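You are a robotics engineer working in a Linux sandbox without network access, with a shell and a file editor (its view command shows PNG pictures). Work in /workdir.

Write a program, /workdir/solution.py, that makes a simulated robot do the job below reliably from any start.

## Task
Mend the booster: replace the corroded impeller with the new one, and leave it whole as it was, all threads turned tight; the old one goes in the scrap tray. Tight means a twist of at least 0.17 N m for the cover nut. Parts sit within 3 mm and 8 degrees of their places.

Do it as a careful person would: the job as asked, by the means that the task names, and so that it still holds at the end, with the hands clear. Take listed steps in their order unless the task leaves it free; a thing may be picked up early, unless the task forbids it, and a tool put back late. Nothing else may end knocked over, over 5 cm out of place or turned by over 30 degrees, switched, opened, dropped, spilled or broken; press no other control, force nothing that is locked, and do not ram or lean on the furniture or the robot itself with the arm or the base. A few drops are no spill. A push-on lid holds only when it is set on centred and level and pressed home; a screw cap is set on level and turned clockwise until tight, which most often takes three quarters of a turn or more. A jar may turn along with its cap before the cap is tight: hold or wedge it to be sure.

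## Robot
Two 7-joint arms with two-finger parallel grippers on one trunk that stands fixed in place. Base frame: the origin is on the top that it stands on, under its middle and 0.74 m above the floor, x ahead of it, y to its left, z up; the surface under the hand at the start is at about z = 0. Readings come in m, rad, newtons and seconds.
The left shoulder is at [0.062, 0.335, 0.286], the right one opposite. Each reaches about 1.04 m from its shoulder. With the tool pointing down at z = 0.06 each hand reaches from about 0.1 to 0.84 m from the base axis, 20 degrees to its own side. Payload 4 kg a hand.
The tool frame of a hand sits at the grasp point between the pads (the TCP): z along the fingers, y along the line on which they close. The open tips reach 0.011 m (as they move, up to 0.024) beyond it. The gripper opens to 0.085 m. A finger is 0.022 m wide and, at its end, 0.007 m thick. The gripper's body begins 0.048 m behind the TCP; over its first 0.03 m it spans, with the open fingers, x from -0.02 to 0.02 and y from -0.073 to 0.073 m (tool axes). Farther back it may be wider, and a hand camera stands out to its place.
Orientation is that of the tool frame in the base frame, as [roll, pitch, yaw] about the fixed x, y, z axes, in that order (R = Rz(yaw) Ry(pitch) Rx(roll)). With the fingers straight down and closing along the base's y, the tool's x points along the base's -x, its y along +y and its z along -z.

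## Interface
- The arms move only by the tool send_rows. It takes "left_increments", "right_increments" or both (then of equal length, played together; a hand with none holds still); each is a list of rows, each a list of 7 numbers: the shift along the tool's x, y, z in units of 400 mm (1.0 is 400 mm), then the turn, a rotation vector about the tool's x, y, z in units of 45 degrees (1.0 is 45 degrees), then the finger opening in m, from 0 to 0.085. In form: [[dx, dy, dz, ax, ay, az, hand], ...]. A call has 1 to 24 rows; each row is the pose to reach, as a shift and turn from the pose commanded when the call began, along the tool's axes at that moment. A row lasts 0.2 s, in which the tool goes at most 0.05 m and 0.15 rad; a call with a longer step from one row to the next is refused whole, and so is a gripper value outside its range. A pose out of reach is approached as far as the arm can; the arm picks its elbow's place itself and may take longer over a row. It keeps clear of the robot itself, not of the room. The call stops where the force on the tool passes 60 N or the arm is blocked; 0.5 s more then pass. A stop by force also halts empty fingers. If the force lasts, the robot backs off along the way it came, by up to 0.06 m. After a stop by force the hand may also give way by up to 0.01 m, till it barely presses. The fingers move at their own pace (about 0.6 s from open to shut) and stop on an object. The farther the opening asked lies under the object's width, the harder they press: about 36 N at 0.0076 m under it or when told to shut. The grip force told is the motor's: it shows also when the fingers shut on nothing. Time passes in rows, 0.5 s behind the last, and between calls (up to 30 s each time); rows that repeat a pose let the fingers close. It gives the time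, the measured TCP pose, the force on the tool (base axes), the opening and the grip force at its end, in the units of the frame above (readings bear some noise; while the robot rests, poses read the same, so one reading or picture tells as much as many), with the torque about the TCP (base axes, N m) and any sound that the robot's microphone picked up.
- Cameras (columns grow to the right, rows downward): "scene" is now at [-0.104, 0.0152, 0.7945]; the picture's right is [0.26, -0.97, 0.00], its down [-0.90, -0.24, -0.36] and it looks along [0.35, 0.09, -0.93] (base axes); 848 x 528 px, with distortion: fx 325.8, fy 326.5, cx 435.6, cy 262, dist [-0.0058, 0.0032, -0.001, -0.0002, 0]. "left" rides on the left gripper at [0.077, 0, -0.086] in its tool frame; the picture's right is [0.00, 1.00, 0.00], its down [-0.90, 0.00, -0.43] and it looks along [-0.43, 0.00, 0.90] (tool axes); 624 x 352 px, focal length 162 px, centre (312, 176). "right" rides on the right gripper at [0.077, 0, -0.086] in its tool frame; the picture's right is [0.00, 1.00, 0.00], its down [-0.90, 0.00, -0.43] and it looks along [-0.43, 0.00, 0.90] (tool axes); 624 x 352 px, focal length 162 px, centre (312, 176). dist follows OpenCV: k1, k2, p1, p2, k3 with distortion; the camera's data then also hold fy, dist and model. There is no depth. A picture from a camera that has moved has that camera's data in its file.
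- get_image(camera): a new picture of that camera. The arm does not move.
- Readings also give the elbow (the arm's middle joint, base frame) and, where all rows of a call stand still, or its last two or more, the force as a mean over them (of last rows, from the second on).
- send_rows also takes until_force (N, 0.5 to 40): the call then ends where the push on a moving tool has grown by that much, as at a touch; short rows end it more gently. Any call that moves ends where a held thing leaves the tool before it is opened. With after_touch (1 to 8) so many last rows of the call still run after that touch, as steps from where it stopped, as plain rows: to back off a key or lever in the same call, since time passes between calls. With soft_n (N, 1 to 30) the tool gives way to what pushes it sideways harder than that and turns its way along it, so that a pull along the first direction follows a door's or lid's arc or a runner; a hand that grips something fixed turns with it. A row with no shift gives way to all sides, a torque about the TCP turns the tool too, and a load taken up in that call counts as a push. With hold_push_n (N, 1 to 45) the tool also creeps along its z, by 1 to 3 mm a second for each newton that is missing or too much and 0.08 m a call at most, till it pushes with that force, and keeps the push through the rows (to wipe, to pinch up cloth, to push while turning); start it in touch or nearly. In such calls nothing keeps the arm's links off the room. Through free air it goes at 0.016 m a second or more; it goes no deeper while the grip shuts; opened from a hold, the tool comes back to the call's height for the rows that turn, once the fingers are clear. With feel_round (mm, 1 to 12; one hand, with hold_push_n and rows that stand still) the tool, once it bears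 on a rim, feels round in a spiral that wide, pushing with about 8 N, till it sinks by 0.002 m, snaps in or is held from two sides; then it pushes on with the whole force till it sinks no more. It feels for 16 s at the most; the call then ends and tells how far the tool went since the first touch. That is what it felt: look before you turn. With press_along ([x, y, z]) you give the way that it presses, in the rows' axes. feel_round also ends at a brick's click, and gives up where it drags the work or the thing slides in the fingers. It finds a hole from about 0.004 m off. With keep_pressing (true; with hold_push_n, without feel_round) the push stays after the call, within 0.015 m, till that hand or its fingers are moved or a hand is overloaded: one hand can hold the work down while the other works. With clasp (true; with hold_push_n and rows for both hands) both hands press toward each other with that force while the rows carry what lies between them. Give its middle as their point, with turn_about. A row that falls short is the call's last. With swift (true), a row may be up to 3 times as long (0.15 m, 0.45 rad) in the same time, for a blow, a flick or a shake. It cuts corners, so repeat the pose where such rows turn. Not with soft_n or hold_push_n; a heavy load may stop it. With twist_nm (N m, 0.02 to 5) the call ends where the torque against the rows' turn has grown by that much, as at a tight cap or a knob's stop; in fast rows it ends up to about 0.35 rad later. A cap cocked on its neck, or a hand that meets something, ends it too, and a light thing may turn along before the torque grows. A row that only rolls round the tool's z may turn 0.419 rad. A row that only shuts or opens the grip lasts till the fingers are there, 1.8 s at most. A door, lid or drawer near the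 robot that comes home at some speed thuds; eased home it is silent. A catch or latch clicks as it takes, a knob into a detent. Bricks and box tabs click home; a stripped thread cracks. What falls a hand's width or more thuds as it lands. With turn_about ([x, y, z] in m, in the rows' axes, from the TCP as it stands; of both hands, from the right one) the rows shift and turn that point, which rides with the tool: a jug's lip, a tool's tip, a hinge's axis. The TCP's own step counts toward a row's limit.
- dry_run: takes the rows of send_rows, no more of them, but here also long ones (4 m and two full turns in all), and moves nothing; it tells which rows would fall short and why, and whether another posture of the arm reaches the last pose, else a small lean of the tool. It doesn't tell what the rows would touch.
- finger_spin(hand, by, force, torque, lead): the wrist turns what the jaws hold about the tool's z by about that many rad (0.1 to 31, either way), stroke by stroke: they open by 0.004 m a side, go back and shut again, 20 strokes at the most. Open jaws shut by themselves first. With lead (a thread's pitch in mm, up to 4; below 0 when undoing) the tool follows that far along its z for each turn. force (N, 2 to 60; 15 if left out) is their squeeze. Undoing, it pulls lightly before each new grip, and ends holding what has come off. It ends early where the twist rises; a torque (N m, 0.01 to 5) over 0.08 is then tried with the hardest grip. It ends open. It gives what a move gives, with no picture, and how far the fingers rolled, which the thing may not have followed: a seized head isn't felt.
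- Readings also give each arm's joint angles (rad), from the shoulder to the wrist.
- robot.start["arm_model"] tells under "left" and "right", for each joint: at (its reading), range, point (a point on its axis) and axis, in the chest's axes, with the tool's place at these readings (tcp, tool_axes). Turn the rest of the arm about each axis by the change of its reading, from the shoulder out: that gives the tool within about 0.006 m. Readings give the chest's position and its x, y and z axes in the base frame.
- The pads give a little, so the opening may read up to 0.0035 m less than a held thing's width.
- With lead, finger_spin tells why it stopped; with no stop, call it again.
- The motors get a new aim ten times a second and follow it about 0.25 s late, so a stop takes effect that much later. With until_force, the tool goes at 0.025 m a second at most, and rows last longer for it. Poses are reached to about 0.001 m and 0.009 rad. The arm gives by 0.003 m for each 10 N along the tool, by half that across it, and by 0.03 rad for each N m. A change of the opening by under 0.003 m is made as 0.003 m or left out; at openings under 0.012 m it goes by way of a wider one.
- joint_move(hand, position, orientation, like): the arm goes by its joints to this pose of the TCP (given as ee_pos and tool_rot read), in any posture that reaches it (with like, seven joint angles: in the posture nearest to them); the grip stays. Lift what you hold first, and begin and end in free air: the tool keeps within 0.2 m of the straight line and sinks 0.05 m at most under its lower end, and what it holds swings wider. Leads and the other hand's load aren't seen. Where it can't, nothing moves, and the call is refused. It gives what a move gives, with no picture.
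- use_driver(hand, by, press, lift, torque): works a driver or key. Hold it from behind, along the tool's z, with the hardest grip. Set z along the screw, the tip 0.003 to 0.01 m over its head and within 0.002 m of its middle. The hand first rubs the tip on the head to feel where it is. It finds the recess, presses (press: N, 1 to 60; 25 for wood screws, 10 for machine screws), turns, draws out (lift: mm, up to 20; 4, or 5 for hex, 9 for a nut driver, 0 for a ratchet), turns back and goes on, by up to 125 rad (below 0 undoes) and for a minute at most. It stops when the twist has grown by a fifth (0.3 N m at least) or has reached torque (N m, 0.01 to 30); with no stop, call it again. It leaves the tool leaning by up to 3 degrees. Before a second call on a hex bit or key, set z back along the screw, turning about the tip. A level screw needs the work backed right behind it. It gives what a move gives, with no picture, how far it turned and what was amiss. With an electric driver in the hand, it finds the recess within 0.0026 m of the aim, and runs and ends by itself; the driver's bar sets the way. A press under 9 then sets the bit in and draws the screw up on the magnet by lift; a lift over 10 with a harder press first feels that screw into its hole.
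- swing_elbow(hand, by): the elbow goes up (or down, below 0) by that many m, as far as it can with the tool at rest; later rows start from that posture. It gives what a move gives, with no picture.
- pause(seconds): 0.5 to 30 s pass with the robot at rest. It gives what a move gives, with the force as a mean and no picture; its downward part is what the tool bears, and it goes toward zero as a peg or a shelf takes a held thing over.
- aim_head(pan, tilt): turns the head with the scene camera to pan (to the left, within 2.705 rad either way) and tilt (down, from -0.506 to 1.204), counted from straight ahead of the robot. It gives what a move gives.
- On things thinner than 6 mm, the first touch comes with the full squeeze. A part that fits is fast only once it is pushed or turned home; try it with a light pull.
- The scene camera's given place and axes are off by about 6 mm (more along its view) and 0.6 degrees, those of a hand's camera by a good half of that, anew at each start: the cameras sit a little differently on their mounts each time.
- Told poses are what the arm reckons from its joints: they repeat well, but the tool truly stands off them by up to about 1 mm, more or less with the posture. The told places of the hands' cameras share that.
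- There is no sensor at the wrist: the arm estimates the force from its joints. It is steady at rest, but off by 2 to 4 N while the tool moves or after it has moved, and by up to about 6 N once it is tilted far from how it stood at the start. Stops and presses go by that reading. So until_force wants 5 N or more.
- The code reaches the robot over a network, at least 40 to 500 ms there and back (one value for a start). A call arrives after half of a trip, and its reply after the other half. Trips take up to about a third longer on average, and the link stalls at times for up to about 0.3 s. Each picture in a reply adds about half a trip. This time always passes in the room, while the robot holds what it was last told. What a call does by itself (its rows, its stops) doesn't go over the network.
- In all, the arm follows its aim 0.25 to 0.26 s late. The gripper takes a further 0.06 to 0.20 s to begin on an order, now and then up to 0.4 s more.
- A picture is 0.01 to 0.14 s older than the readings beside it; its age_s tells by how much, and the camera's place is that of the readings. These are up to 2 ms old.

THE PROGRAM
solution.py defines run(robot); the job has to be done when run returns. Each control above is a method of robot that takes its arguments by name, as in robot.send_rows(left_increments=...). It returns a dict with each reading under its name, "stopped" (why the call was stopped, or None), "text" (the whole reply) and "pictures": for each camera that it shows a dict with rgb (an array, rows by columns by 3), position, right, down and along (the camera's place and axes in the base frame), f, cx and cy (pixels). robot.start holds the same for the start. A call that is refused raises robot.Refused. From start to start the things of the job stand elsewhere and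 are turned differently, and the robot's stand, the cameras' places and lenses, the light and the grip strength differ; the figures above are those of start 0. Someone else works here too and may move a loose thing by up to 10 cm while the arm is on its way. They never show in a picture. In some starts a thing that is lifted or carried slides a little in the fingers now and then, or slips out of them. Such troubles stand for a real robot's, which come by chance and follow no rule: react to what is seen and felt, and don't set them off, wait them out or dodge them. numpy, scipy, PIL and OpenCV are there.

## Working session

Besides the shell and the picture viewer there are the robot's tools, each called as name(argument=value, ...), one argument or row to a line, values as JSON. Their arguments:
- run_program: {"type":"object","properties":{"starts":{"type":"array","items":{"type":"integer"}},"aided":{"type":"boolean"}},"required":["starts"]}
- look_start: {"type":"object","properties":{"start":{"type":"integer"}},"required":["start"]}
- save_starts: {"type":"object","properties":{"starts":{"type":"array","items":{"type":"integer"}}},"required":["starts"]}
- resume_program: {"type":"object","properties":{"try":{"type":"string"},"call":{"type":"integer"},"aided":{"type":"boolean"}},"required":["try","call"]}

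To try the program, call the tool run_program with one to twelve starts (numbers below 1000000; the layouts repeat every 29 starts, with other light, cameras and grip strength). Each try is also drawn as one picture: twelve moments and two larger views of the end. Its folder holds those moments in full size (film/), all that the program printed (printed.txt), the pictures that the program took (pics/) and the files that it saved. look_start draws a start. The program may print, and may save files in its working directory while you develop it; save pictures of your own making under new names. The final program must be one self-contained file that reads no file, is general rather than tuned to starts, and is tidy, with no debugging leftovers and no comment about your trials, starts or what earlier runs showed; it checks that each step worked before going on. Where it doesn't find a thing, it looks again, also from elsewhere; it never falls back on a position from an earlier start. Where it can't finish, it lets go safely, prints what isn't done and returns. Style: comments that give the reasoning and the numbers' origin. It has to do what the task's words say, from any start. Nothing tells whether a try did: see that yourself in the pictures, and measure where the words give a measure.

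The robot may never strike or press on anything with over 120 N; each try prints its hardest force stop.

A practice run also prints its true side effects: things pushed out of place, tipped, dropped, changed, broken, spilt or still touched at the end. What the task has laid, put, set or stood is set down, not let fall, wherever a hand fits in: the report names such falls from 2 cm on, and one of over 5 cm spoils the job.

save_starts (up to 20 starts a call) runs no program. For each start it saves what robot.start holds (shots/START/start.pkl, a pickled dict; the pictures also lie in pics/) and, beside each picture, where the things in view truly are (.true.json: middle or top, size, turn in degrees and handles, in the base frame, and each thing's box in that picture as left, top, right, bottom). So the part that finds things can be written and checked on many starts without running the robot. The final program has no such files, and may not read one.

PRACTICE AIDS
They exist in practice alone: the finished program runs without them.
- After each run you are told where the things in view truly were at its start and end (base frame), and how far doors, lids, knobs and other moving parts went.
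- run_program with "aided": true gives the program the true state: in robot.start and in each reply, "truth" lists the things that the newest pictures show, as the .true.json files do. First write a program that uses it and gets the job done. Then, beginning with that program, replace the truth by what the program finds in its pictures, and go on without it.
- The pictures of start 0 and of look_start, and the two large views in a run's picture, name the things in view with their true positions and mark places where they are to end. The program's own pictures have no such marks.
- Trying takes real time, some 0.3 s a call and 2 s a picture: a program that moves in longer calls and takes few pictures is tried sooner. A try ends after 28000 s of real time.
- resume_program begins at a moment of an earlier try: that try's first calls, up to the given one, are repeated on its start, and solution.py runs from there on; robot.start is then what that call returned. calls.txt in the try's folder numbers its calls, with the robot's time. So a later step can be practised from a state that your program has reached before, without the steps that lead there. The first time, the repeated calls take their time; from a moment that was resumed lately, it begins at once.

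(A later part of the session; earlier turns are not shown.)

```bash
cd /workdir && sed -n 360,700p src/d_job.py
```

```text
            each.bad_grasps.clear()
        # The pads have centred it on the closing line.
        across = arm.axes[:, 1]
        centre = part.centre - across * (across @ (part.centre - arm.pose.point))
        self.take(part, replace(part, centre=centre), slant(part, grasp))

    def take(self, part, seen, lean=0.0):
        pose = self.arm.pose
        self.arm.hold = Hold(part, self.arm.axes.T @ (seen.centre - pose.point),
                             seen.yaw - pose.heading, lean)

    def see_in_hand(self, shift, turn):
        """The part in the hand as a picture shows it, unless it is further off than this."""
        view = self.arm.look()
        expected = self.arm.hold.carried(self.arm.pose)
        seen = measure(view, expected, 0.004)
        if (not seen or apart(seen.centre, expected.centre) > shift
                or expected.kind is not NUT and abs(seen.yaw - expected.yaw) > turn):
            raise Trouble(f'the {expected.name} slid in the fingers')
        return seen

    def check_hold(self):
        """One picture cannot tell a slide down from one aside, so either calls for a new grip."""
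        self.see_in_hand(0.0013, 0.05)

    def release(self):
        """Let go of a part that rests on something, and rise clear of it."""
        arm, hold = self.arm, self.arm.hold
        now, arm.hold = hold.carried(arm.pose), None
        hold.part.centre, hold.part.yaw, hold.part.tip = now.centre, now.yaw, np.zeros(3)
        arm.set_fingers(arm.width + PLAY)
        arm.shift_up(HOVER)

    def set_down(self, spots, costs, but=()):
        """Lower the part by touch at the best of these spots and let go. Returns whether it did.

        The hand leans to bring the part as near upright as it can. One that is still
        tipped, but past its balance, rolls upright as it is let go.
        """
        arm, hold = self.arm, self.arm.hold
        poses, totals = [], []
        for lean in {np.clip(hold.lean, -lean, lean) for lean in LEANS}:
            rise = UP * hold.resting(lean)
            for (spot, cost), winding in product(zip(spots, costs), np.linspace(-2.1, 2.1, 7)):
                poses.append(hold.pose_for(spot + rise, arm.neutral(spot) + winding, lean))
                totals.append(cost + 0.002 * abs(winding - arm.winding(arm.pose) / 2)
                              + 0.1 * abs(lean - hold.lean))
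        pose = self.choose(poses, totals, arm.width + PLAY, [hold.part, *but])
        if pose is None:
            return False
        self.travel(pose.moved(UP * 0.04))
        touched = arm.touch_down(pose.point[2] - 0.01, force=6)
        # A part that has slid hangs up to some 8 mm lower than it is thought to.
        if touched and arm.pose.point[2] < pose.point[2] + 0.012:
            self.release()
            hold.part.centre[2] = spots[0][2] + hold.part.kind.height / 2
            return True
        arm.shift_up(0.04)
        return False

    def put_aside(self):
        """Stand the part in the hand on bare bench near the pump, with room to take it again."""
        bench, hold = self.bench, self.arm.hold
        cells = bench.cells[::2, ::2]
        room = bench.room_round([hold.part])[::2, ::2] - hold.part.kind.radius
        # Ahead of the pump is best: what falls on the way then rolls away from the bench's edge.
        costs = 0.06 * apart(cells, self.axis + 0.1 * toward(0)) - 0.5 * np.minimum(room, 0.04)
        usable = (room > 0.01) & (cells[..., 0] > 0.08) & (apart(cells, self.axis) > 0.16)
        for arm in (self.arm, self.worker):
            usable &= (apart(cells, arm.shoulder) > 0.285) & (apart(cells, arm.shoulder) < 0.62)
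        for spot in self.bad_spots:
            costs += 0.02 * (apart(cells, spot) < 0.03)
        for _ in range(4):
            best = np.argsort(costs[usable])[:150]
            if self.set_down(cells[usable][best], costs[usable][best]):
                return
            usable &= apart(cells, self.arm.pose.point) > 0.06
        raise Trouble(f'there is no room to put the {hold.part.name} down')

    def bring(self, part, heading=None):
        """Carry a part from the bench to just above its seat, turned to fit it."""
        arm, seat = self.arm, self.seats[part]
        self.pick(part)
        if abs(arm.hold.lean) > 0.01:
            self.put_aside()
            self.pick(part, leans=[0.0])
        self.take(part, self.see_in_hand(0.004, np.inf))
        if heading is None:
            # The cover goes back the way round that it was, if the wrist allows.
            heading = arm.unwound(seat.yaw - arm.hold.yaw, self.axis)
            if part is not self.cover or abs(heading - arm.neutral(self.axis)) > 1.8:
                heading = arm.unwound(heading, self.axis, part.kind.period)
        self.travel(arm.hold.pose_for(seat.centre + UP * 0.05, heading))
        self.check_hold()
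        return heading

    # -------- the nuts

    def stroke(self, nut):
        """The widest range of headings through which the hand can turn this nut."""
        seat = self.seats[nut]
        headings = self.arm.neutral(seat.centre) + np.linspace(-2.25, 2.25, 46)
        gaps = self.bench.clearance([grasp_pose(seat, heading) for heading in headings],
                                    NUT.width + PLAY, but=self.parts, pump=False).min(axis=1)
        runs, count = ndimage.label(gaps > 0.008)
        if count == 0:
            raise Trouble(f'there is no room to turn the {nut.name}')
        free = headings[runs == np.argmax(np.bincount(runs)[1:]) + 1]
        return free[0], free[-1]

    def comes_free(self):
        """Pull 4 mm. A loose nut comes along; one on its thread holds the hand with some 12 N."""
        arm, before = self.arm, self.arm.pose.point[2]
        arm.shift_up(0.004)
        if arm.pose.point[2] - before > 0.001 and arm.force[2] > -6:
            return True
        arm.shift_up(-0.004)
        return False

    def unscrew(self, nut):
        """Turn a nut off its stud, with a light pull before each new grip, and put it aside."""
        if not self.seated(nut):
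            return
        arm, (first, last) = self.arm, self.stroke(nut)
        grasp = grasp_pose(nut, first)
        self.travel(grasp.moved(UP * 0.035), NUT.width + PLAY)
        arm.settle(grasp.moved(UP * 0.02))
        if arm.touch_down(grasp.point[2], force=10):
            raise Trouble(f'the fingers met something above the {nut.name}')
        arm.settle(grasp)
        for _ in np.arange(0, 1.5 * THREAD_TURNS * TURN, last - first):
            arm.roll(first - last, SHUT, PITCH)
            if arm.empty:
                raise Astray(nut, 'is gone from its stud')
            if self.comes_free():
                self.take(nut, replace(nut, centre=nut.centre + arm.pose.point - grasp.point))
                return self.put_aside()
            arm.roll(last - first, NUT.width + PLAY)
        raise Trouble(f'the {nut.name} does not come off')

    def start_nut(self, nut, first, last):
        """Stand a nut on its stud and turn it till the thread holds it."""
        arm, seat = self.arm, self.seats[nut]
        self.bring(nut, last)
        start = seat.centre + UP * THREAD_TURNS * PITCH
        for shift in [np.zeros(3), *circle(0.002, 3)]:
            pose = arm.hold.pose_for(start + shift, last)
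            arm.settle(pose.moved(UP * 0.008))
            if not arm.touch_down(pose.point[2] - 0.004, force=6):
                continue
            arm.shift_up(-0.0015)   # presses with about 5 N
            arm.roll(last - first, SHUT, PITCH)
            arm.shift_up(0.0015)
            if not self.comes_free():
                arm.hold, nut.centre = None, seat.centre
                return
            arm.shift_up(0.008)
        raise Trouble(f'the {nut.name} does not take the thread')

    def is_tight(self):
        """Twist the nut a little and open the fingers, to see what twist the wrist sheds.

        The reading's offset drops out of that, which leaves it true to about 0.03 N m; the
        job asks for 0.17. How much the pads pass on before they slip depends on how they
        meet the nut's twelve lobes, so the steps cover more than one lobe.
        """
        for _ in range(10):
            self.arm.roll(0.07, SHUT, PITCH)
            twist = self.arm.twist
            self.arm.set_fingers(NUT.width + PLAY)
            if twist - self.arm.twist > 0.24:
                return True
        return False

    def screw_on(self, nut):
        """Start a nut, run it down stroke by stroke, and prove that it is tight."""
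        arm, seat, (first, last) = self.arm, self.seats[nut], self.stroke(nut)
        if self.seated(nut):
            turns = THREAD_TURNS
            self.travel(grasp_pose(seat, last).moved(UP * 0.035), NUT.width + PLAY)
        else:
            self.start_nut(nut, first, last)
            turns = (last - first) / TURN

        arm.roll(arm.pose.heading - last, NUT.width + PLAY)
        arm.settle(grasp_pose(seat, last).moved(UP * max(THREAD_TURNS - turns, 0) * PITCH))
        while turns < 2 * THREAD_TURNS:
            # The reading scatters by some 0.15 N m, so a lower stop would end free strokes.
            stopped = arm.roll(last - first, SHUT, PITCH, twist_nm=0.35)
            turns += (last - arm.pose.heading) / TURN
            if stopped or turns > THREAD_TURNS + 0.3:
                arm.roll(arm.pose.heading - (first + last) / 2 - 0.3, NUT.width + PLAY)
                if self.is_tight():
                    arm.shift_up(0.035)
                    if turns > THREAD_TURNS - 1.5:
                        return
                    self.unscrew(nut)
                    raise Astray(nut, 'jammed before it was down')
            arm.roll(arm.pose.heading - last, NUT.width + PLAY)
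        raise Trouble(f'the {nut.name} does not get tight')

    # -------- the cover and the impellers

    def draw_off(self, part, heading):
        """Grip a part in its seat and lift it slowly off the studs or the shaft."""
        self.grip(part, grasp_pose(part, heading), part.kind.width)
        self.arm.shift_up(0.03, step=0.005)

    def lift_cover(self):
        if self.seated(self.cover):
            heading = self.arm.unwound(self.cover.yaw + TURN / 2, self.axis)
            self.travel(grasp_pose(self.cover, heading).moved(UP * 0.035), COVER.width + PLAY)
            self.draw_off(self.cover, heading)
            self.put_aside()

    def lay_in_tray(self):
        """The tray is loose too, so see it again before the impeller goes into it."""
        for _ in range(3):
            # From this far, and this far ahead, it shows whole above the fingers and their load.
            before, view = self.tray.centre, self.look_at(self.tray.centre, 0.2, ahead=0.03)
            if not view or not self.spot_again(self.tray, view):
                raise Astray(self.tray, 'is not where it was')
            if apart(self.tray.centre, before) < 0.03:
                floor = at_height(self.tray.centre, TRAY_FLOOR)
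                if self.set_down([floor], [0.0], but=[self.tray]):
                    return
        raise Trouble('the corroded impeller could not be laid in the tray')

    def scrap_old(self):
        """Draw the corroded impeller off the shaft, lay it in the tray, and see that it is in."""
        arm, old = self.arm, self.old
        if self.seated(old):
            heading = arm.unwound(old.yaw, self.axis, TURN / 4)
            self.travel(grasp_pose(old, heading).moved(UP * 0.035), old.kind.width + PLAY)
            seen = measure(arm.look(), old, 0.003)
            if not seen:
                raise Trouble('the corroded impeller is not to be seen in the pump')
            # Its bore shows how the shaft stands. Square to the pump is the finer measure.
            if abs(seen.yaw - old.yaw) > 0.06:
                self.seats[self.new].yaw = seen.yaw
            self.draw_off(old, heading)
            self.lay_in_tray()
        elif not self.in_tray(old):
            self.pick(old)
            self.lay_in_tray()
        if not (self.spot_again(old, self.look_at(old.centre, 0.1) or arm.look())
                and self.in_tray(old)):
            raise Astray(old, 'is not to be seen in the tray')

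    def fit(self, part):
        """Lower the new impeller onto the shaft, or the cover onto the studs.

        Both go in from about 1.2 mm and 2 degrees off. If they miss they stop 12 mm or
        more too high, and the hand tries a little turned or to one side.
        """
        arm, seat = self.arm, self.seats[part]
        heading = self.bring(part)
        twist = 0.03 if part is self.cover else 0.06
        tries = [(np.zeros(3), turn) for turn in (0, twist, -twist)]
        tries += [(shift, 0) for shift in circle(0.0015, 6)]
        for shift, turn in tries:
            pose = arm.hold.pose_for(seat.centre + shift, heading + turn)
            arm.settle(pose.moved(UP * 0.021))
            arm.touch_down(pose.point[2] - 0.004, force=8)
            if arm.pose.point[2] < pose.point[2] + 0.003:
                self.release()
                part.centre = seat.centre
                return
            arm.shift_up(0.006)
            self.check_hold()
        raise Trouble(f'the {part.name} does not go home')

    # -------- the whole

    def back_off(self):
        """After a mishap: get the hand empty and free, without letting anything fall."""
        arm = self.arm
        if self.bench is None:
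            return
        if arm.hold:
            # It may be the arm's posture that is in the way.
            try:
                self.put_aside()
            except Astray:
                raise
            except Trouble:
                arm.park()
                self.put_aside()
        else:
            arm.set_fingers(max(arm.opening, arm.width + PLAY))
            arm.park()

    def steps(self):
        yield 'find the pump, the new impeller and the tray', self.survey
        for nut in self.nuts:
            yield f'take the {nut.name} off', lambda nut=nut: self.unscrew(nut)
        yield 'take the cover off', self.lift_cover
        yield 'lay the corroded impeller in the tray', self.scrap_old
        for part in (self.new, self.cover):
            yield f'fit the {part.name}', lambda part=part: self.fit(part)
        for nut in self.nuts:
            yield f'screw the {nut.name} tight', lambda nut=nut: self.screw_on(nut)

    def attempt(self, step):
        """Try a step till it works. Returns None, or the last trouble if it never does."""
        troubles = []
        while len(troubles) < 20 and sum(isinstance(each, Lost) for each in troubles) < 2:
            try:
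                if troubles:
                    self.back_off()
                for part in reversed(self.parts):
                    if part in self.strays:
                        self.retrieve(part)
                self.use(self.worker)
                return step()
            except (Trouble, self.robot.Refused) as trouble:
                troubles.append(trouble)
                if isinstance(trouble, Astray):
                    self.strays.add(trouble.part)
                if self.arm and self.arm.hold:
                    self.strays.add(self.arm.hold.part)
        return troubles[-1]


def run(robot):
    job = Job(robot)
    steps = list(job.steps())
    for number, (_, step) in enumerate(steps):
        trouble = job.attempt(step)
        if trouble:
            print(f'Stopped, as {trouble}. Not done:', '; '.join(n for n, _ in steps[number:]))
            with suppress(Trouble, robot.Refused):
                job.back_off()
            break
    else:
        print('The booster is mended.')
    if job.arm:
        job.arm.park()
```

```bash
cd /workdir && cat dev/lg.sh; cat dev/harness.py; ls runs | tail -30; for s in 72 73 78; do echo == $s; grep -n -i "trouble\|between" runs/025_start$s/log.txt | head; done
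```

```text
#!/bin/bash
# lg.sh run from to
awk -v a=$2 -v b=$3 '$1>=a && $1<=b' /workdir/runs/$1/log.txt | sed "s/ el 0\.[0-9]*//; s/stopped in row \([0-9]*\) (\w* hand): \(.\{0,30\}\).*/STOP \1 \2/; s/ q7 [-0-9.]*//; s/ Q \[.*//; s/  */ /g; s/'//g" | cut -c1-${4:-170}



# ======================= DEV HARNESS
import pickle as _pk, traceback as _tb, time as _time
_INJECT=__INJECT__
_ST={'truth':None,'clock':0,'n':0,'pics':[],'depth':0,'job':None,'path':0,'lie':[]}
np.set_printoptions(precision=4,suppress=True,linewidth=200)
def _log(*a):
    with open('log.txt','a') as f: f.write('%4d %6.1f '%(_ST['n'],_ST['clock'])+' '*_ST['depth']+' '.join(str(x) for x in a)+'\n')
def _fmt(x):
    if isinstance(x,Part): return '<%s %s %.1f%s>'%(x.name,None if x.centre is None else np.round(x.centre,4),np.degrees(x.yaw),' axis %s'%np.round(x.axis,2) if x.tip.any() else '')
    if isinstance(x,Pose): return '(%s h%.2f l%.2f)'%(np.round(x.point,3),x.heading,x.lean)
    if isinstance(x,(float,np.floating)): return '%.3f'%x
    if isinstance(x,(list,View,set)): return '..'
    if isinstance(x,Arm): return x.side
    if isinstance(x,np.ndarray) and x.size>6: return '..'
    if isinstance(x,tuple): return '('+','.join(_fmt(y) for y in x)+')'
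    return str(x)
_NAMES={'cover':'pump cover'}
def _true(part):
    n='cover nut' if part.kind is NUT else _NAMES.get(part.name,part.name)
    T=[t for t in (_ST['truth'] or []) if t['name']==n and 'centre' in t]
    if not T or part.centre is None: return 'no truth'
    t=min(T,key=lambda t:np.linalg.norm(np.array(t['centre'])-part.centre));c=np.array(t['centre'])
    if part.kind is COVER: c=c+0.0107*toward(np.radians(t['yaw']+90))
    return 'TRUE d=%s yaw %s tilt %s'%(np.round((part.centre-c)*1e3,1),t['yaw'],t.get('tilt'))
def _wrap(cls,name,after=None):
    f=getattr(cls,name)
    def g(self,*a,**k):
        if cls is Job: _ST['job']=self
        _log('>',name,*[_fmt(x) for x in a]);_ST['depth']+=1
        try: r=f(self,*a,**k)
        except (Trouble,_ST['Refused']) as e:
            if not getattr(e,'_seen',0):
                e._seen=1;_log('!!',name,type(e).__name__,e);print(_ST['n'],str(e)[4:],end='; ')
            raise
        finally: _ST['depth']-=1
        if r is not None or after: _log('<',name,_fmt(r),after(self,*a) if after else '')
        return r
    setattr(cls,name,g)
for _n in 'survey search pick grip check_hold see_in_hand put_aside set_down unscrew start_nut is_tight screw_on lift_cover scrap_old lay_in_tray fit back_off plan_grasp stroke comes_free retrieve final_check'.split():
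    if hasattr(Job,_n): _wrap(Job,_n)
_wrap(Job,'spot_again',lambda s,p,v:_fmt(p)+_true(p))
_wrap(Job,'study')
_wrap(Arm,'park')
_m=measure
def measure(view,part,reach):
    t0=part.centre+UP*part.kind.height/2
    top,yaw,c=FITS[part.kind](view,t0,reach);r=_m(view,part,reach)
    _log('measure',part.name,'c=%.2f'%c,'d',np.round((top-t0)[:2]*1e3,2),'dyaw %.1f'%np.degrees(fold(yaw-part.yaw,part.kind.period)),_fmt(r),_true(r or part));return r
_fl=fit_lie
def fit_lie(views,part,hidden):
    def pk(p): return dict(name=p.name,centre=p.centre.copy(),yaw=p.yaw,tip=p.tip.copy())
    _ST['lie'].append(dict(n=_ST['n'],part=pk(part),others=[],hidden=hidden,calls=[v._n for v in views],widths=[v._w for v in views],mount=_ST['job'].arm.mount,axis=_ST['job'].axis,truth=_ST['truth']))
    t=_time.process_time();r=_fl(views,part,hidden);_log('fit_lie',len(views),_fmt(r),'base %.4f'%r[0].base,_true(r[0]),'%.1fs'%(_time.process_time()-t));return r
_lk=Arm.look
def _look(self):
    v=_lk(self);v._n=_ST['n'];v._w=self.width;return v
Arm.look=_look
_c=calibrate
def calibrate(*a):
    r=_c(*a);_log('calibrate',r);return r
class _Proxy:
    def __init__(s,r):
        s._r=r;s.start=r.start;s.Refused=r.Refused
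        s.rng=np.random.default_rng(int(abs(r.start['pictures']['scene']['position'][0])*1e7)+_INJECT.get('seed',0));s.hold=None;s.left=None;s.done={}
    def inject(s,k,side):
        job=_ST['job'];hold=job and job.arm and job.arm.hold
        if not hold: s.hold=None;return
        if s.hold is not hold.part:
            s.hold=hold.part;key='nut' if hold.part.kind is NUT else hold.part.name.split()[0]
            s.left=s.rng.uniform(0.05,0.2) if s.rng.random()<_INJECT.get(key,0) and s.done.get(hold.part.name,0)<_INJECT.get('max',1) else None
        if s.left is None or len(k)>1: return
        rows=np.array(k[side+'_increments']);path=np.cumsum(np.linalg.norm(np.diff(np.vstack([np.zeros(3),rows[:,:3]*0.4]),axis=0),axis=1))
        if path[-1]<s.left+0.02: s.left-=path[-1];return
        i=int(np.searchsorted(path,s.left));rows=rows[:i+3].copy();rows[i:,6]=min(job.arm.width+0.02,0.085);s.left=None
        s.done[hold.part.name]=s.done.get(hold.part.name,0)+1
        s._r.send_rows(**{side+'_increments':rows.tolist()});_log('INJECT',hold.part.name);print('INJ',end=' ')
        k[side+'_increments']=[[0,0,0,0,0,0,0.0]]
    def __getattr__(s,name):
        f=getattr(s._r,name)
        def g(**k):
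            _ST['n']+=1
            if name=='send_rows':
                side=[x for x in k if x.endswith('increments')][0].split('_')[0]
                if _INJECT: s.inject(k,side)
            try: r=f(**k)
            except s.Refused as e:
                _log('REFUSED',name,str(e)[:300]);raise
            if name=='get_image':
                _ST['truth']=r.get('truth');_log('pic',k['camera'])
                _ST['pics'].append((_ST['n'],r.get('truth')))
            elif name=='dry_run':
                if 'fall short' in r['text']: _log('dry',r['text'][:200].replace('\n',' '))
            elif name in('send_rows','joint_move'):
                if name=='joint_move': side=k['hand'];k={side+'_increments':[],'jm':1}
                _ST['clock']=r['clock'];t=r['text']
                extra=[l[:220] for l in t.split('\n') if not l.startswith(('left','right','chest','head','clock')) and l.strip()]
                rot=Rotation.from_euler('xyz',r[side+'_tool_rot']).as_matrix()
                _log('go',side[0],len(k[side+'_increments']),np.array(r[side+'_ee_pos']),'h%.3f'%np.arctan2(rot[0,1],-rot[1,1]),'F',r[side+'_contact_force'],'Tz',r[side+'_wrist_torque'][2],'w',r[side+'_grip_width'],r[side+'_grasp_force'],'q7',r[side+'_joint angles'][6],'el',r[side+'_elbow'][2],{a:b for a,b in k.items() if not a.endswith('increments')} or '',*extra,'Q',np.round(r[side+'_joint angles'],2).tolist())
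            return r
        return g
_run=run
def run(robot):
    _ST['Refused']=robot.Refused
    try: _run(_Proxy(robot))
    except Exception:
        _log(_tb.format_exc());print(_tb.format_exc()[-600:])
    _pk.dump(_ST['pics'],open('truths.pkl','wb'));_pk.dump(_ST['lie'],open('lie.pkl','wb'));print('clock',_ST['clock'])
022_start14
022_start23
022_start4
022_start6
022_start8
023_start6
024_start58
024_start59
024_start60
024_start61
024_start62
024_start63
024_start64
024_start65
024_start66
024_start67
024_start68
024_start69
025_start64
025_start70
025_start71
025_start72
025_start73
025_start74
025_start75
025_start76
025_start77
025_start78
025_start79
025_start80
== 72
332: 242  537.2    !! see_in_hand Trouble the new impeller slid in the fingers
509: 373  807.4     !! grip Astray the second nut is not between the fingers
== 73
319: 233  544.0    !! grip Astray the new impeller is not between the fingers
== 78
```

```bash
cd /workdir && dev/lg.sh 025_start72 362 392 200; echo; dev/lg.sh 025_start73 222 250 200; grep '!!' runs/025_start78/log.txt runs/024_start69/log.txt
```

```text
 362 791.5 go r 2 [ 0.2271 -0.1263 0.1896] h1.157 F [-0.2, 1.7, -0.7] Tz 0.38 w 0.0244 39.4 
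 363 792.7 go r 1 [ 0.2282 -0.1264 0.1896] h1.138 F [1.4, 0.0, -0.5] Tz 0.03 w 0.0384 0.0 
 363 792.7 < is_tight True 
 364 793.8 go r 2 [ 0.2288 -0.1266 0.2244] h1.140 F [1.6, 1.8, -1.1] Tz 0.04 w 0.0384 0.0 
 364 793.8 > screw_on <second nut [ 0.3401 -0.1794 0.009 ] -121.1>
 364 793.8 > stroke <second nut [ 0.3401 -0.1794 0.009 ] -121.1>
 364 793.8 < stroke (-1.175,3.325) 
 364 793.8 > start_nut <second nut [ 0.3401 -0.1794 0.009 ] -121.1> -1.175 3.325
 364 793.8 > pick <second nut [ 0.3401 -0.1794 0.009 ] -121.1>
 364 793.8 > plan_grasp <second nut [ 0.3401 -0.1794 0.009 ] -121.1> (0.000,0.200,0.350,0.500,0.650,0.800,0.900,1.050)
 365 793.8 < plan_grasp (([ 0.34 -0.179 0.031] h0.26 l0.00),0.025) 
 366 797.6 go r 13 [ 0.3398 -0.1796 0.0913] h0.262 F [2.1, 0.8, -0.5] Tz 0.16 w 0.0483 0.0 
 368 797.6 pic right
 368 797.6 > spot_again <second nut [ 0.3401 -0.1794 0.009 ] -121.1> ..
 368 797.6 < spot_again True <second nut [ 0.3389 -0.1792 0.009 ] -121.1>TRUE d=[-1.1 -0.2 0. ] yaw -54.0 tilt 0
 368 797.6 measure second nut c=0.92 d [1.47 0.46] dyaw 121.1 <second nut [ 0.3404 -0.1787 0.009 ] 0.0> TRUE d=[0.4 0.3 0. ] yaw -54.0 tilt 0
 368 797.6 > grip <second nut [ 0.3404 -0.1787 0.009 ] 0.0> ([ 0.34 -0.179 0.031] h0.26 l0.00) 0.025
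 369 800.1 go r 1 [ 0.3407 -0.1782 0.0915] h0.264 F [1.7, 0.6, -0.3] Tz 0.05 w 0.0483 0.2 
 370 801.0 go r 1 [ 0.3396 -0.1795 0.0913] h0.256 F [0.3, -1.1, 0.0] Tz 0.12 w 0.0483 0.0 
 371 802.0 go r 1 [ 0.3409 -0.1781 0.0912] h0.267 F [0.9, -0.4, -0.9] Tz 0.18 w 0.0483 0.1 
 372 805.9 go r 16 [ 0.3409 -0.1781 0.0306] h0.265 F [2.4, -0.2, 1.0] Tz 0.18 w 0.0483 0.3 {until_force: 10}
 373 807.4 go r 1 [ 0.3408 -0.1782 0.0304] h0.265 F [2.4, -0.1, 1.1] Tz 0.19 w 0.0 32.1 
 373 807.4 !! grip Astray the second nut is not between the fingers
 373 807.4 > back_off
 374 808.7 go r 1 [ 0.3408 -0.1782 0.0304] h0.265 F [2.6, -0.1, 1.0] Tz 0.18 w 0.0141 0.1 
 374 808.7 > park
 375 813.0 go r 17 [ 0.395 -0.4328 0.426 ] h-0.295 F [2.4, 0.8, -1.5] Tz 0.13 w 0.0141 0.1 
 376 819.3 go r 0 [ 0.3947 -0.4316 0.4257] h-0.293 F [1.5, -0.1, 1.2] Tz 0.05 w 0.0141 0.0 {jm: 1}
 376 819.3 > retrieve <second nut [ 0.3404 -0.1787 0.009 ] 0.0>
 376 819.3 > search <second nut [ 0.3404 -0.1787 0.009 ] 0.0>
 377 820.9 go r 1 [ 0.3951 -0.4318 0.4262] h-0.295 F [0.4, 3.2, -0.6] Tz 0.0 w 0.0848 0.0 
 379 824.4 go r 12 [ 0.34 -0.1791 0.3389] h0.508 F [2.9, 0.8, -0.6] Tz 0.1 w 0.0848 0.0 
 381 824.4 pic right
 383 828.7 go r 7 [ 0.39 -0.2651 0.3404] h0.206 F [1.9, 2.5, -1.9] Tz 0.13 w 0.0848 0.0 
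 385 828.7 pic right
 387 833.1 go r 7 [ 0.2907 -0.265 0.3396] h0.283 F [3.8, 0.5, 0.1] Tz 0.07 w 0.0848 0.1 
 389 833.1 pic right
 389 833.1 > study <second nut [ 0.3404 -0.1787 0.009 ] 0.0> <second nut [ 0.3958 -0.1878 0.009 ] 0.0>
 391 840.4 go r 21 [ 0.3463 -0.1514 0.3399] h2.517 F [0.8, 1.6, 0.4] Tz 0.11 w 0.0848 0.0 
 392 841.9 go r 4 [ 0.3462 -0.1514 0.169 ] h2.503 F [-0.6, 0.7, 0.3] Tz 0.23 w 0.0848 0.3 

 222 523.3 go r 13 [ 0.3619 -0.0826 0.0354] h2.111 F [-0.3, 0.8, 2.5] Tz 0.06 w 0.022 39.6 {until_force: 6} STOP 12 the force on the tool changed 
 223 524.5 go r 1 [ 0.3619 -0.0826 0.0354] h2.111 F [0.1, 1.0, 2.1] Tz 0.04 w 0.036 0.1 
 224 526.0 go r 3 [ 0.3621 -0.0831 0.0954] h2.111 F [0.4, 0.8, -1.4] Tz -0.18 w 0.036 0.1 
 224 526.0 < set_down True 
 224 526.0 > pick <new impeller [ 0.36 -0.0794 0.0115] -79.0>
 224 526.0 > plan_grasp <new impeller [ 0.36 -0.0794 0.0115] -79.0> ..
 225 526.0 < plan_grasp (([ 0.36 -0.079 0.036] h-0.79 l0.00),0.021) 
 226 531.3 go r 21 [ 0.3613 -0.0813 0.2553] h0.134 F [0.9, -0.5, 1.0] Tz 0.03 w 0.0449 0.0 
 227 534.5 go r 12 [ 0.3595 -0.0798 0.0952] h-0.784 F [-0.2, -1.2, 1.7] Tz -0.07 w 0.0449 0.1 
 229 534.5 pic right
 229 534.5 > spot_again <new impeller [ 0.36 -0.0794 0.0115] -79.0> ..
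 229 534.5 < spot_again True <new impeller [ 0.3624 -0.0834 0.0115] -79.0>TRUE d=[ 2.4 -2.4 -0.5] yaw 13.0 tilt 0
 229 534.5 measure new impeller c=1.67 d [-2.24 2.81] dyaw 2.8 <new impeller [ 0.3602 -0.0806 0.0115] -76.2> TRUE d=[ 0.2 0.4 -0.5] yaw 13.0 tilt 0
 229 534.5 > grip <new impeller [ 0.3602 -0.0806 0.0115] -76.2> ([ 0.36 -0.081 0.036] h-0.79 l0.00) 0.021
 230 537.2 go r 1 [ 0.3608 -0.0796 0.0955] h-0.784 F [-1.1, 0.2, 1.3] Tz -0.07 w 0.0449 0.0 
 231 538.1 go r 1 [ 0.3598 -0.0809 0.0961] h-0.784 F [-0.2, -0.1, 1.0] Tz -0.05 w 0.0449 0.0 
 232 542.1 go r 16 [ 0.3593 -0.0815 0.0346] h-0.782 F [0.0, 0.3, 2.7] Tz 0.09 w 0.0449 0.2 {until_force: 10}
 233 544.0 go r 1 [ 0.3593 -0.0813 0.0349] h-0.783 F [-0.8, -0.7, 0.3] Tz 0.07 w 0.0 28.2 
 233 544.0 !! grip Astray the new impeller is not between the fingers
 233 544.0 > back_off
 234 545.1 go r 1 [ 0.3593 -0.0813 0.0349] h-0.783 F [-0.7, -0.7, 0.2] Tz 0.08 w 0.014 0.0 
 234 545.1 > park
 235 550.4 go r 19 [ 0.3911 -0.4345 0.4262] h-0.300 F [0.3, 2.0, 2.0] Tz -0.12 w 0.014 0.0 
 236 553.5 go r 0 [ 0.3937 -0.435 0.4258] h-0.291 F [0.6, 1.9, -0.1] Tz -0.07 w 0.014 0.1 {jm: 1}
 236 553.5 > retrieve <new impeller [ 0.3602 -0.0806 0.0115] -76.2>
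 236 553.5 > search <new impeller [ 0.3602 -0.0806 0.0115] -76.2>
 237 555.0 go r 1 [ 0.3935 -0.4345 0.4259] h-0.291 F [0.2, 1.1, 0.1] Tz -0.09 w 0.0848 0.1 
 239 558.9 go r 14 [ 0.3614 -0.0798 0.3398] h0.705 F [0.7, 0.4, 2.3] Tz 0.04 w 0.0848 0.1 
 241 558.9 pic right
 243 563.5 go r 7 [ 0.4106 -0.1671 0.34 ] h0.451 F [-0.6, 1.1, 1.0] Tz 0.11 w 0.0848 0.1 
 245 563.5 pic right
 247 568.1 go r 7 [ 0.4604 -0.0807 0.3399] h0.564 F [-0.5, 1.8, 1.5] Tz 0.07 w 0.0848 0.1 
 249 568.1 pic right
 249 568.1 > study <new impeller [ 0.3602 -0.0806 0.0115] -76.2> <new impeller [ 0.4283 -0.0997 0.0115] 0.0>
runs/025_start78/log.txt:  82  175.9    !! set_down Astray the first nut slipped out of the hand
runs/025_start78/log.txt: 255  525.6  !! fit Astray the new impeller slipped out of the hand
runs/025_start78/log.txt: 341  667.4    !! pick Astray the first nut lies where the hand cannot get at it
runs/024_start69/log.txt: 244  624.0    !! pick Astray the first nut does not stand where it was seen
```

run_program(
  starts=[81,82,83,84,85,86],
  aided=true,
)

```text
start 81: the program ran to its end; ended at 947 s after 381 calls; force stops 0; side effects: none; picture: runs/026_start81/film.png
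truly, at the start (base frame, m): new impeller middle [0.411, -0.147, 0.012], turned -164.0 degrees; pump cover middle [0.239, -0.03, 0.166], turned -90.0 degrees; cover nut middle [0.277, -0.077, 0.167], turned -90.0 degrees; cover nut middle [0.277, 0.017, 0.167], turned -90.0 degrees; cover nut middle [0.196, -0.03, 0.167], turned -90.0 degrees; booster scrap top [0.26, 0.17, 0.004], turned -90.0 degrees; leaflet middle [0.565, 0.169, 0.133], turned -73.0 degrees; scrap tray middle [0.26, 0.17, 0.014], turned -90.0 degrees
truly, at the end (base frame, m): new impeller middle [0.25, -0.03, 0.153], turned 179.0 degrees; pump cover middle [0.24, -0.03, 0.166], turned -90.0 degrees; cover nut middle [0.277, -0.077, 0.167], turned 62.0 degrees; cover nut middle [0.277, 0.017, 0.167], turned 99.0 degrees; cover nut middle [0.196, -0.03, 0.167], turned -160.0 degrees; corroded impeller middle [0.26, 0.17, 0.016], turned -112.0 degrees; booster scrap top [0.26, 0.17, 0.004], turned -90.0 degrees; green slat middle [0.373, -0.485, 0.033], turned -90.0 degrees; white slat middle [0.415, -0.485, 0.033], turned -90.0 degrees; white slat middle [0.331, -0.485, 0.033], turned -90.0 degrees; white slat middle [0.289, -0.485, 0.033], turned -90.0 degrees; green slat middle [0.247, -0.485, 0.033], turned -90.0 degrees; thumb nut middle [0.396, -0.342, 0.008], turned -90.0 degrees; slat board middle [0.31, -0.485, 0.009], turned -90.0 degrees; thumb nut middle [0.339, -0.342, 0.008], turned -90.0 degrees; white slat middle [0.205, -0.485, 0.033], turned -90.0 degrees
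The booster is mended.
clock 946.9

start 82: the program ran to its end; ended at 996 s after 400 calls; force stops 0; side effects: none; picture: runs/026_start82/film.png
truly, at the start (base frame, m): new impeller middle [0.354, -0.148, 0.012], turned -95.0 degrees; pump cover middle [0.239, -0.03, 0.166], turned -90.0 degrees; cover nut middle [0.277, -0.077, 0.167], turned -90.0 degrees; cover nut middle [0.277, 0.017, 0.167], turned -90.0 degrees; cover nut middle [0.196, -0.03, 0.167], turned -90.0 degrees; booster scrap top [0.26, 0.17, 0.004], turned -90.0 degrees; leaflet middle [0.458, 0.242, 0.133], turned -94.0 degrees; scrap tray middle [0.26, 0.17, 0.014], turned -90.0 degrees
truly, at the end (base frame, m): new impeller middle [0.25, -0.03, 0.153], turned -1.0 degrees; pump cover middle [0.24, -0.031, 0.166], turned -90.0 degrees; cover nut middle [0.277, -0.077, 0.167], turned 116.0 degrees; cover nut middle [0.277, 0.017, 0.167], turned 116.0 degrees; cover nut middle [0.196, -0.03, 0.167], turned 59.0 degrees; corroded impeller middle [0.26, 0.17, 0.016], turned -111.0 degrees; booster scrap top [0.26, 0.17, 0.004], turned -90.0 degrees; green slat middle [0.373, -0.485, 0.033], turned -90.0 degrees; white slat middle [0.415, -0.485, 0.033], turned -90.0 degrees; leaflet middle [0.458, 0.242, 0.133], turned -94.0 degrees; white slat middle [0.331, -0.485, 0.033], turned -90.0 degrees; white slat middle [0.289, -0.485, 0.033], turned -90.0 degrees; green slat middle [0.247, -0.485, 0.033], turned -90.0 degrees; thumb nut middle [0.396, -0.342, 0.008], turned -90.0 degrees; slat board middle [0.31, -0.485, 0.009], turned -90.0 degrees; thumb nut middle [0.339, -0.342, 0.008], turned -90.0 degrees
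The booster is mended.
clock 996.1

start 83: the program ran to its end; ended at 1076 s after 490 calls; force stops 0; side effects: none; picture: runs/026_start83/film.png
truly, at the start (base frame, m): new impeller middle [0.043, -0.1, 0.012], turned -175.0 degrees; pump cover middle [0.239, -0.03, 0.166], turned -90.0 degrees; cover nut middle [0.277, -0.077, 0.167], turned -90.0 degrees; cover nut middle [0.277, 0.017, 0.167], turned -90.0 degrees; cover nut middle [0.196, -0.03, 0.167], turned -90.0 degrees; booster scrap top [0.26, 0.17, 0.004], turned -90.0 degrees; leaflet middle [0.432, 0.253, 0.133], turned -89.0 degrees; scrap tray middle [0.26, 0.17, 0.014], turned -90.0 degrees; thumb nut middle [0.339, -0.342, 0.008], turned -90.0 degrees; thumb nut middle [0.396, -0.342, 0.008], turned -90.0 degrees
truly, at the end (base frame, m): pump cover middle [0.239, -0.03, 0.166], turned -90.0 degrees; cover nut middle [0.277, -0.077, 0.167], turned 47.0 degrees; cover nut middle [0.277, 0.017, 0.167], turned 115.0 degrees; cover nut middle [0.196, -0.03, 0.167], turned 128.0 degrees; corroded impeller middle [0.261, 0.169, 0.016], turned -72.0 degrees; booster scrap top [0.26, 0.17, 0.004], turned -90.0 degrees; leaflet middle [0.432, 0.253, 0.133], turned -89.0 degrees; green slat middle [0.373, -0.485, 0.033], turned -90.0 degrees; white slat middle [0.415, -0.485, 0.033], turned -90.0 degrees; white slat middle [0.331, -0.485, 0.033], turned -90.0 degrees; white slat middle [0.289, -0.485, 0.033], turned -90.0 degrees; green slat middle [0.247, -0.485, 0.033], turned -90.0 degrees; thumb nut middle [0.396, -0.342, 0.008], turned -90.0 degrees; slat board middle [0.31, -0.485, 0.009], turned -90.0 degrees; thumb nut middle [0.339, -0.342, 0.008], turned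 -90.0 degrees; white slat middle [0.205, -0.485, 0.033], turned -90.0 degrees
255 cover slipped out of the hand; 363 second nut slipped out of the hand; The booster is mended.
clock 1075.5

start 84: the program ran to its end; ended at 1467 s after 748 calls; force stops 0; side effects: none; picture: runs/026_start84/film.png
truly, at the start (base frame, m): new impeller middle [0.256, -0.169, 0.012], turned -18.0 degrees; pump cover middle [0.239, -0.03, 0.166], turned -90.0 degrees; cover nut middle [0.277, -0.077, 0.167], turned -90.0 degrees; cover nut middle [0.277, 0.017, 0.167], turned -90.0 degrees; cover nut middle [0.196, -0.03, 0.167], turned -90.0 degrees; booster scrap top [0.26, 0.17, 0.004], turned -90.0 degrees; leaflet middle [0.487, 0.207, 0.133], turned -86.0 degrees; scrap tray middle [0.26, 0.17, 0.014], turned -90.0 degrees
truly, at the end (base frame, m): new impeller middle [0.25, -0.03, 0.153], turned 89.0 degrees; pump cover middle [0.24, -0.031, 0.166], turned -90.0 degrees; cover nut middle [0.277, -0.077, 0.167], turned -170.0 degrees; cover nut middle [0.277, 0.017, 0.167], turned 98.0 degrees; cover nut middle [0.196, -0.03, 0.167], turned 94.0 degrees; corroded impeller middle [0.261, 0.17, 0.016], turned -112.0 degrees; booster scrap top [0.26, 0.17, 0.004], turned -90.0 degrees; green slat middle [0.373, -0.485, 0.033], turned -90.0 degrees; white slat middle [0.415, -0.485, 0.033], turned -90.0 degrees; white slat middle [0.331, -0.485, 0.033], turned -90.0 degrees; white slat middle [0.289, -0.485, 0.033], turned -90.0 degrees; leaflet middle [0.487, 0.207, 0.133], turned -86.0 degrees; green slat middle [0.247, -0.485, 0.033], turned -90.0 degrees; thumb nut middle [0.396, -0.342, 0.008], turned -90.0 degrees; slat board middle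 [0.31, -0.485, 0.009], turned -90.0 degrees; thumb nut middle [0.339, -0.342, 0.008], turned -90.0 degrees
178 cover slipped out of the hand; 594 second nut is not between the fingers; The booster is mended.
clock 1466.7

start 85: the program ran to its end; ended at 929 s after 412 calls; force stops 0; side effects: none; picture: runs/026_start85/film.png
truly, at the start (base frame, m): new impeller middle [0.107, -0.209, 0.012], turned -164.0 degrees; pump cover middle [0.239, -0.03, 0.166], turned -90.0 degrees; cover nut middle [0.277, -0.077, 0.167], turned -90.0 degrees; cover nut middle [0.277, 0.017, 0.167], turned -90.0 degrees; cover nut middle [0.196, -0.03, 0.167], turned -90.0 degrees; booster scrap top [0.26, 0.17, 0.004], turned -90.0 degrees; leaflet middle [0.483, 0.135, 0.133], turned -86.0 degrees; scrap tray middle [0.26, 0.17, 0.014], turned -90.0 degrees; thumb nut middle [0.339, -0.342, 0.008], turned -90.0 degrees; thumb nut middle [0.282, -0.342, 0.008], turned -90.0 degrees
truly, at the end (base frame, m): pump cover middle [0.24, -0.029, 0.166], turned -90.0 degrees; cover nut middle [0.277, -0.077, 0.167], turned 135.0 degrees; cover nut middle [0.277, 0.017, 0.167], turned 128.0 degrees; cover nut middle [0.196, -0.03, 0.167], turned 137.0 degrees; corroded impeller middle [0.261, 0.172, 0.016], turned -111.0 degrees; booster scrap top [0.26, 0.17, 0.004], turned -90.0 degrees; white slat middle [0.415, -0.485, 0.033], turned -90.0 degrees; green slat middle [0.373, -0.485, 0.033], turned -90.0 degrees; white slat middle [0.331, -0.485, 0.033], turned -90.0 degrees; white slat middle [0.289, -0.485, 0.033], turned -90.0 degrees; green slat middle [0.247, -0.485, 0.033], turned -90.0 degrees; thumb nut middle [0.396, -0.342, 0.008],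 turned -90.0 degrees; slat board middle [0.31, -0.485, 0.009], turned -90.0 degrees; thumb nut middle [0.339, -0.342, 0.008], turned -90.0 degrees; white slat middle [0.205, -0.485, 0.033], turned -90.0 degrees; thumb nut middle [0.282, -0.342, 0.008], turned -90.0 degrees
The booster is mended.
clock 928.5

start 86: the program ran to its end; ended at 1225 s after 606 calls; force stops 0; side effects: none; picture: runs/026_start86/film.png
truly, at the start (base frame, m): new impeller middle [0.246, -0.26, 0.012], turned -48.0 degrees; pump cover middle [0.239, -0.13, 0.166], turned -90.0 degrees; cover nut middle [0.277, -0.177, 0.167], turned -90.0 degrees; cover nut middle [0.277, -0.083, 0.167], turned -90.0 degrees; cover nut middle [0.196, -0.13, 0.167], turned -90.0 degrees; booster scrap top [0.26, 0.07, 0.004], turned -90.0 degrees; leaflet middle [0.511, 0.109, 0.133], turned -110.0 degrees; scrap tray middle [0.26, 0.07, 0.014], turned -90.0 degrees
truly, at the end (base frame, m): new impeller middle [0.25, -0.13, 0.153], turned -1.0 degrees; pump cover middle [0.24, -0.13, 0.166], turned -90.0 degrees; cover nut middle [0.277, -0.177, 0.167], turned 84.0 degrees; cover nut middle [0.277, -0.083, 0.167], turned 130.0 degrees; cover nut middle [0.196, -0.13, 0.167], turned 121.0 degrees; corroded impeller middle [0.262, 0.069, 0.016], turned -117.0 degrees; booster scrap top [0.26, 0.07, 0.004], turned -90.0 degrees; thumb nut middle [0.396, -0.442, 0.008], turned -90.0 degrees; thumb nut middle [0.339, -0.442, 0.008], turned -90.0 degrees; green slat middle [0.373, -0.585, 0.033], turned -90.0 degrees; white slat middle [0.415, -0.585, 0.033], turned -90.0 degrees; white slat middle [0.331, -0.585, 0.033], turned -90.0 degrees; thumb nut middle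 [0.282, -0.442, 0.008], turned -90.0 degrees; white slat middle [0.289, -0.585, 0.033], turned -90.0 degrees; green slat middle [0.247, -0.585, 0.033], turned -90.0 degrees; thumb nut middle [0.225, -0.442, 0.008], turned -90.0 degrees
223 new impeller does not stand where it was seen; 264 new impeller does not stand where it was seen; 358 new impeller slid in the fingers; The booster is mended.
clock 1225.4
```

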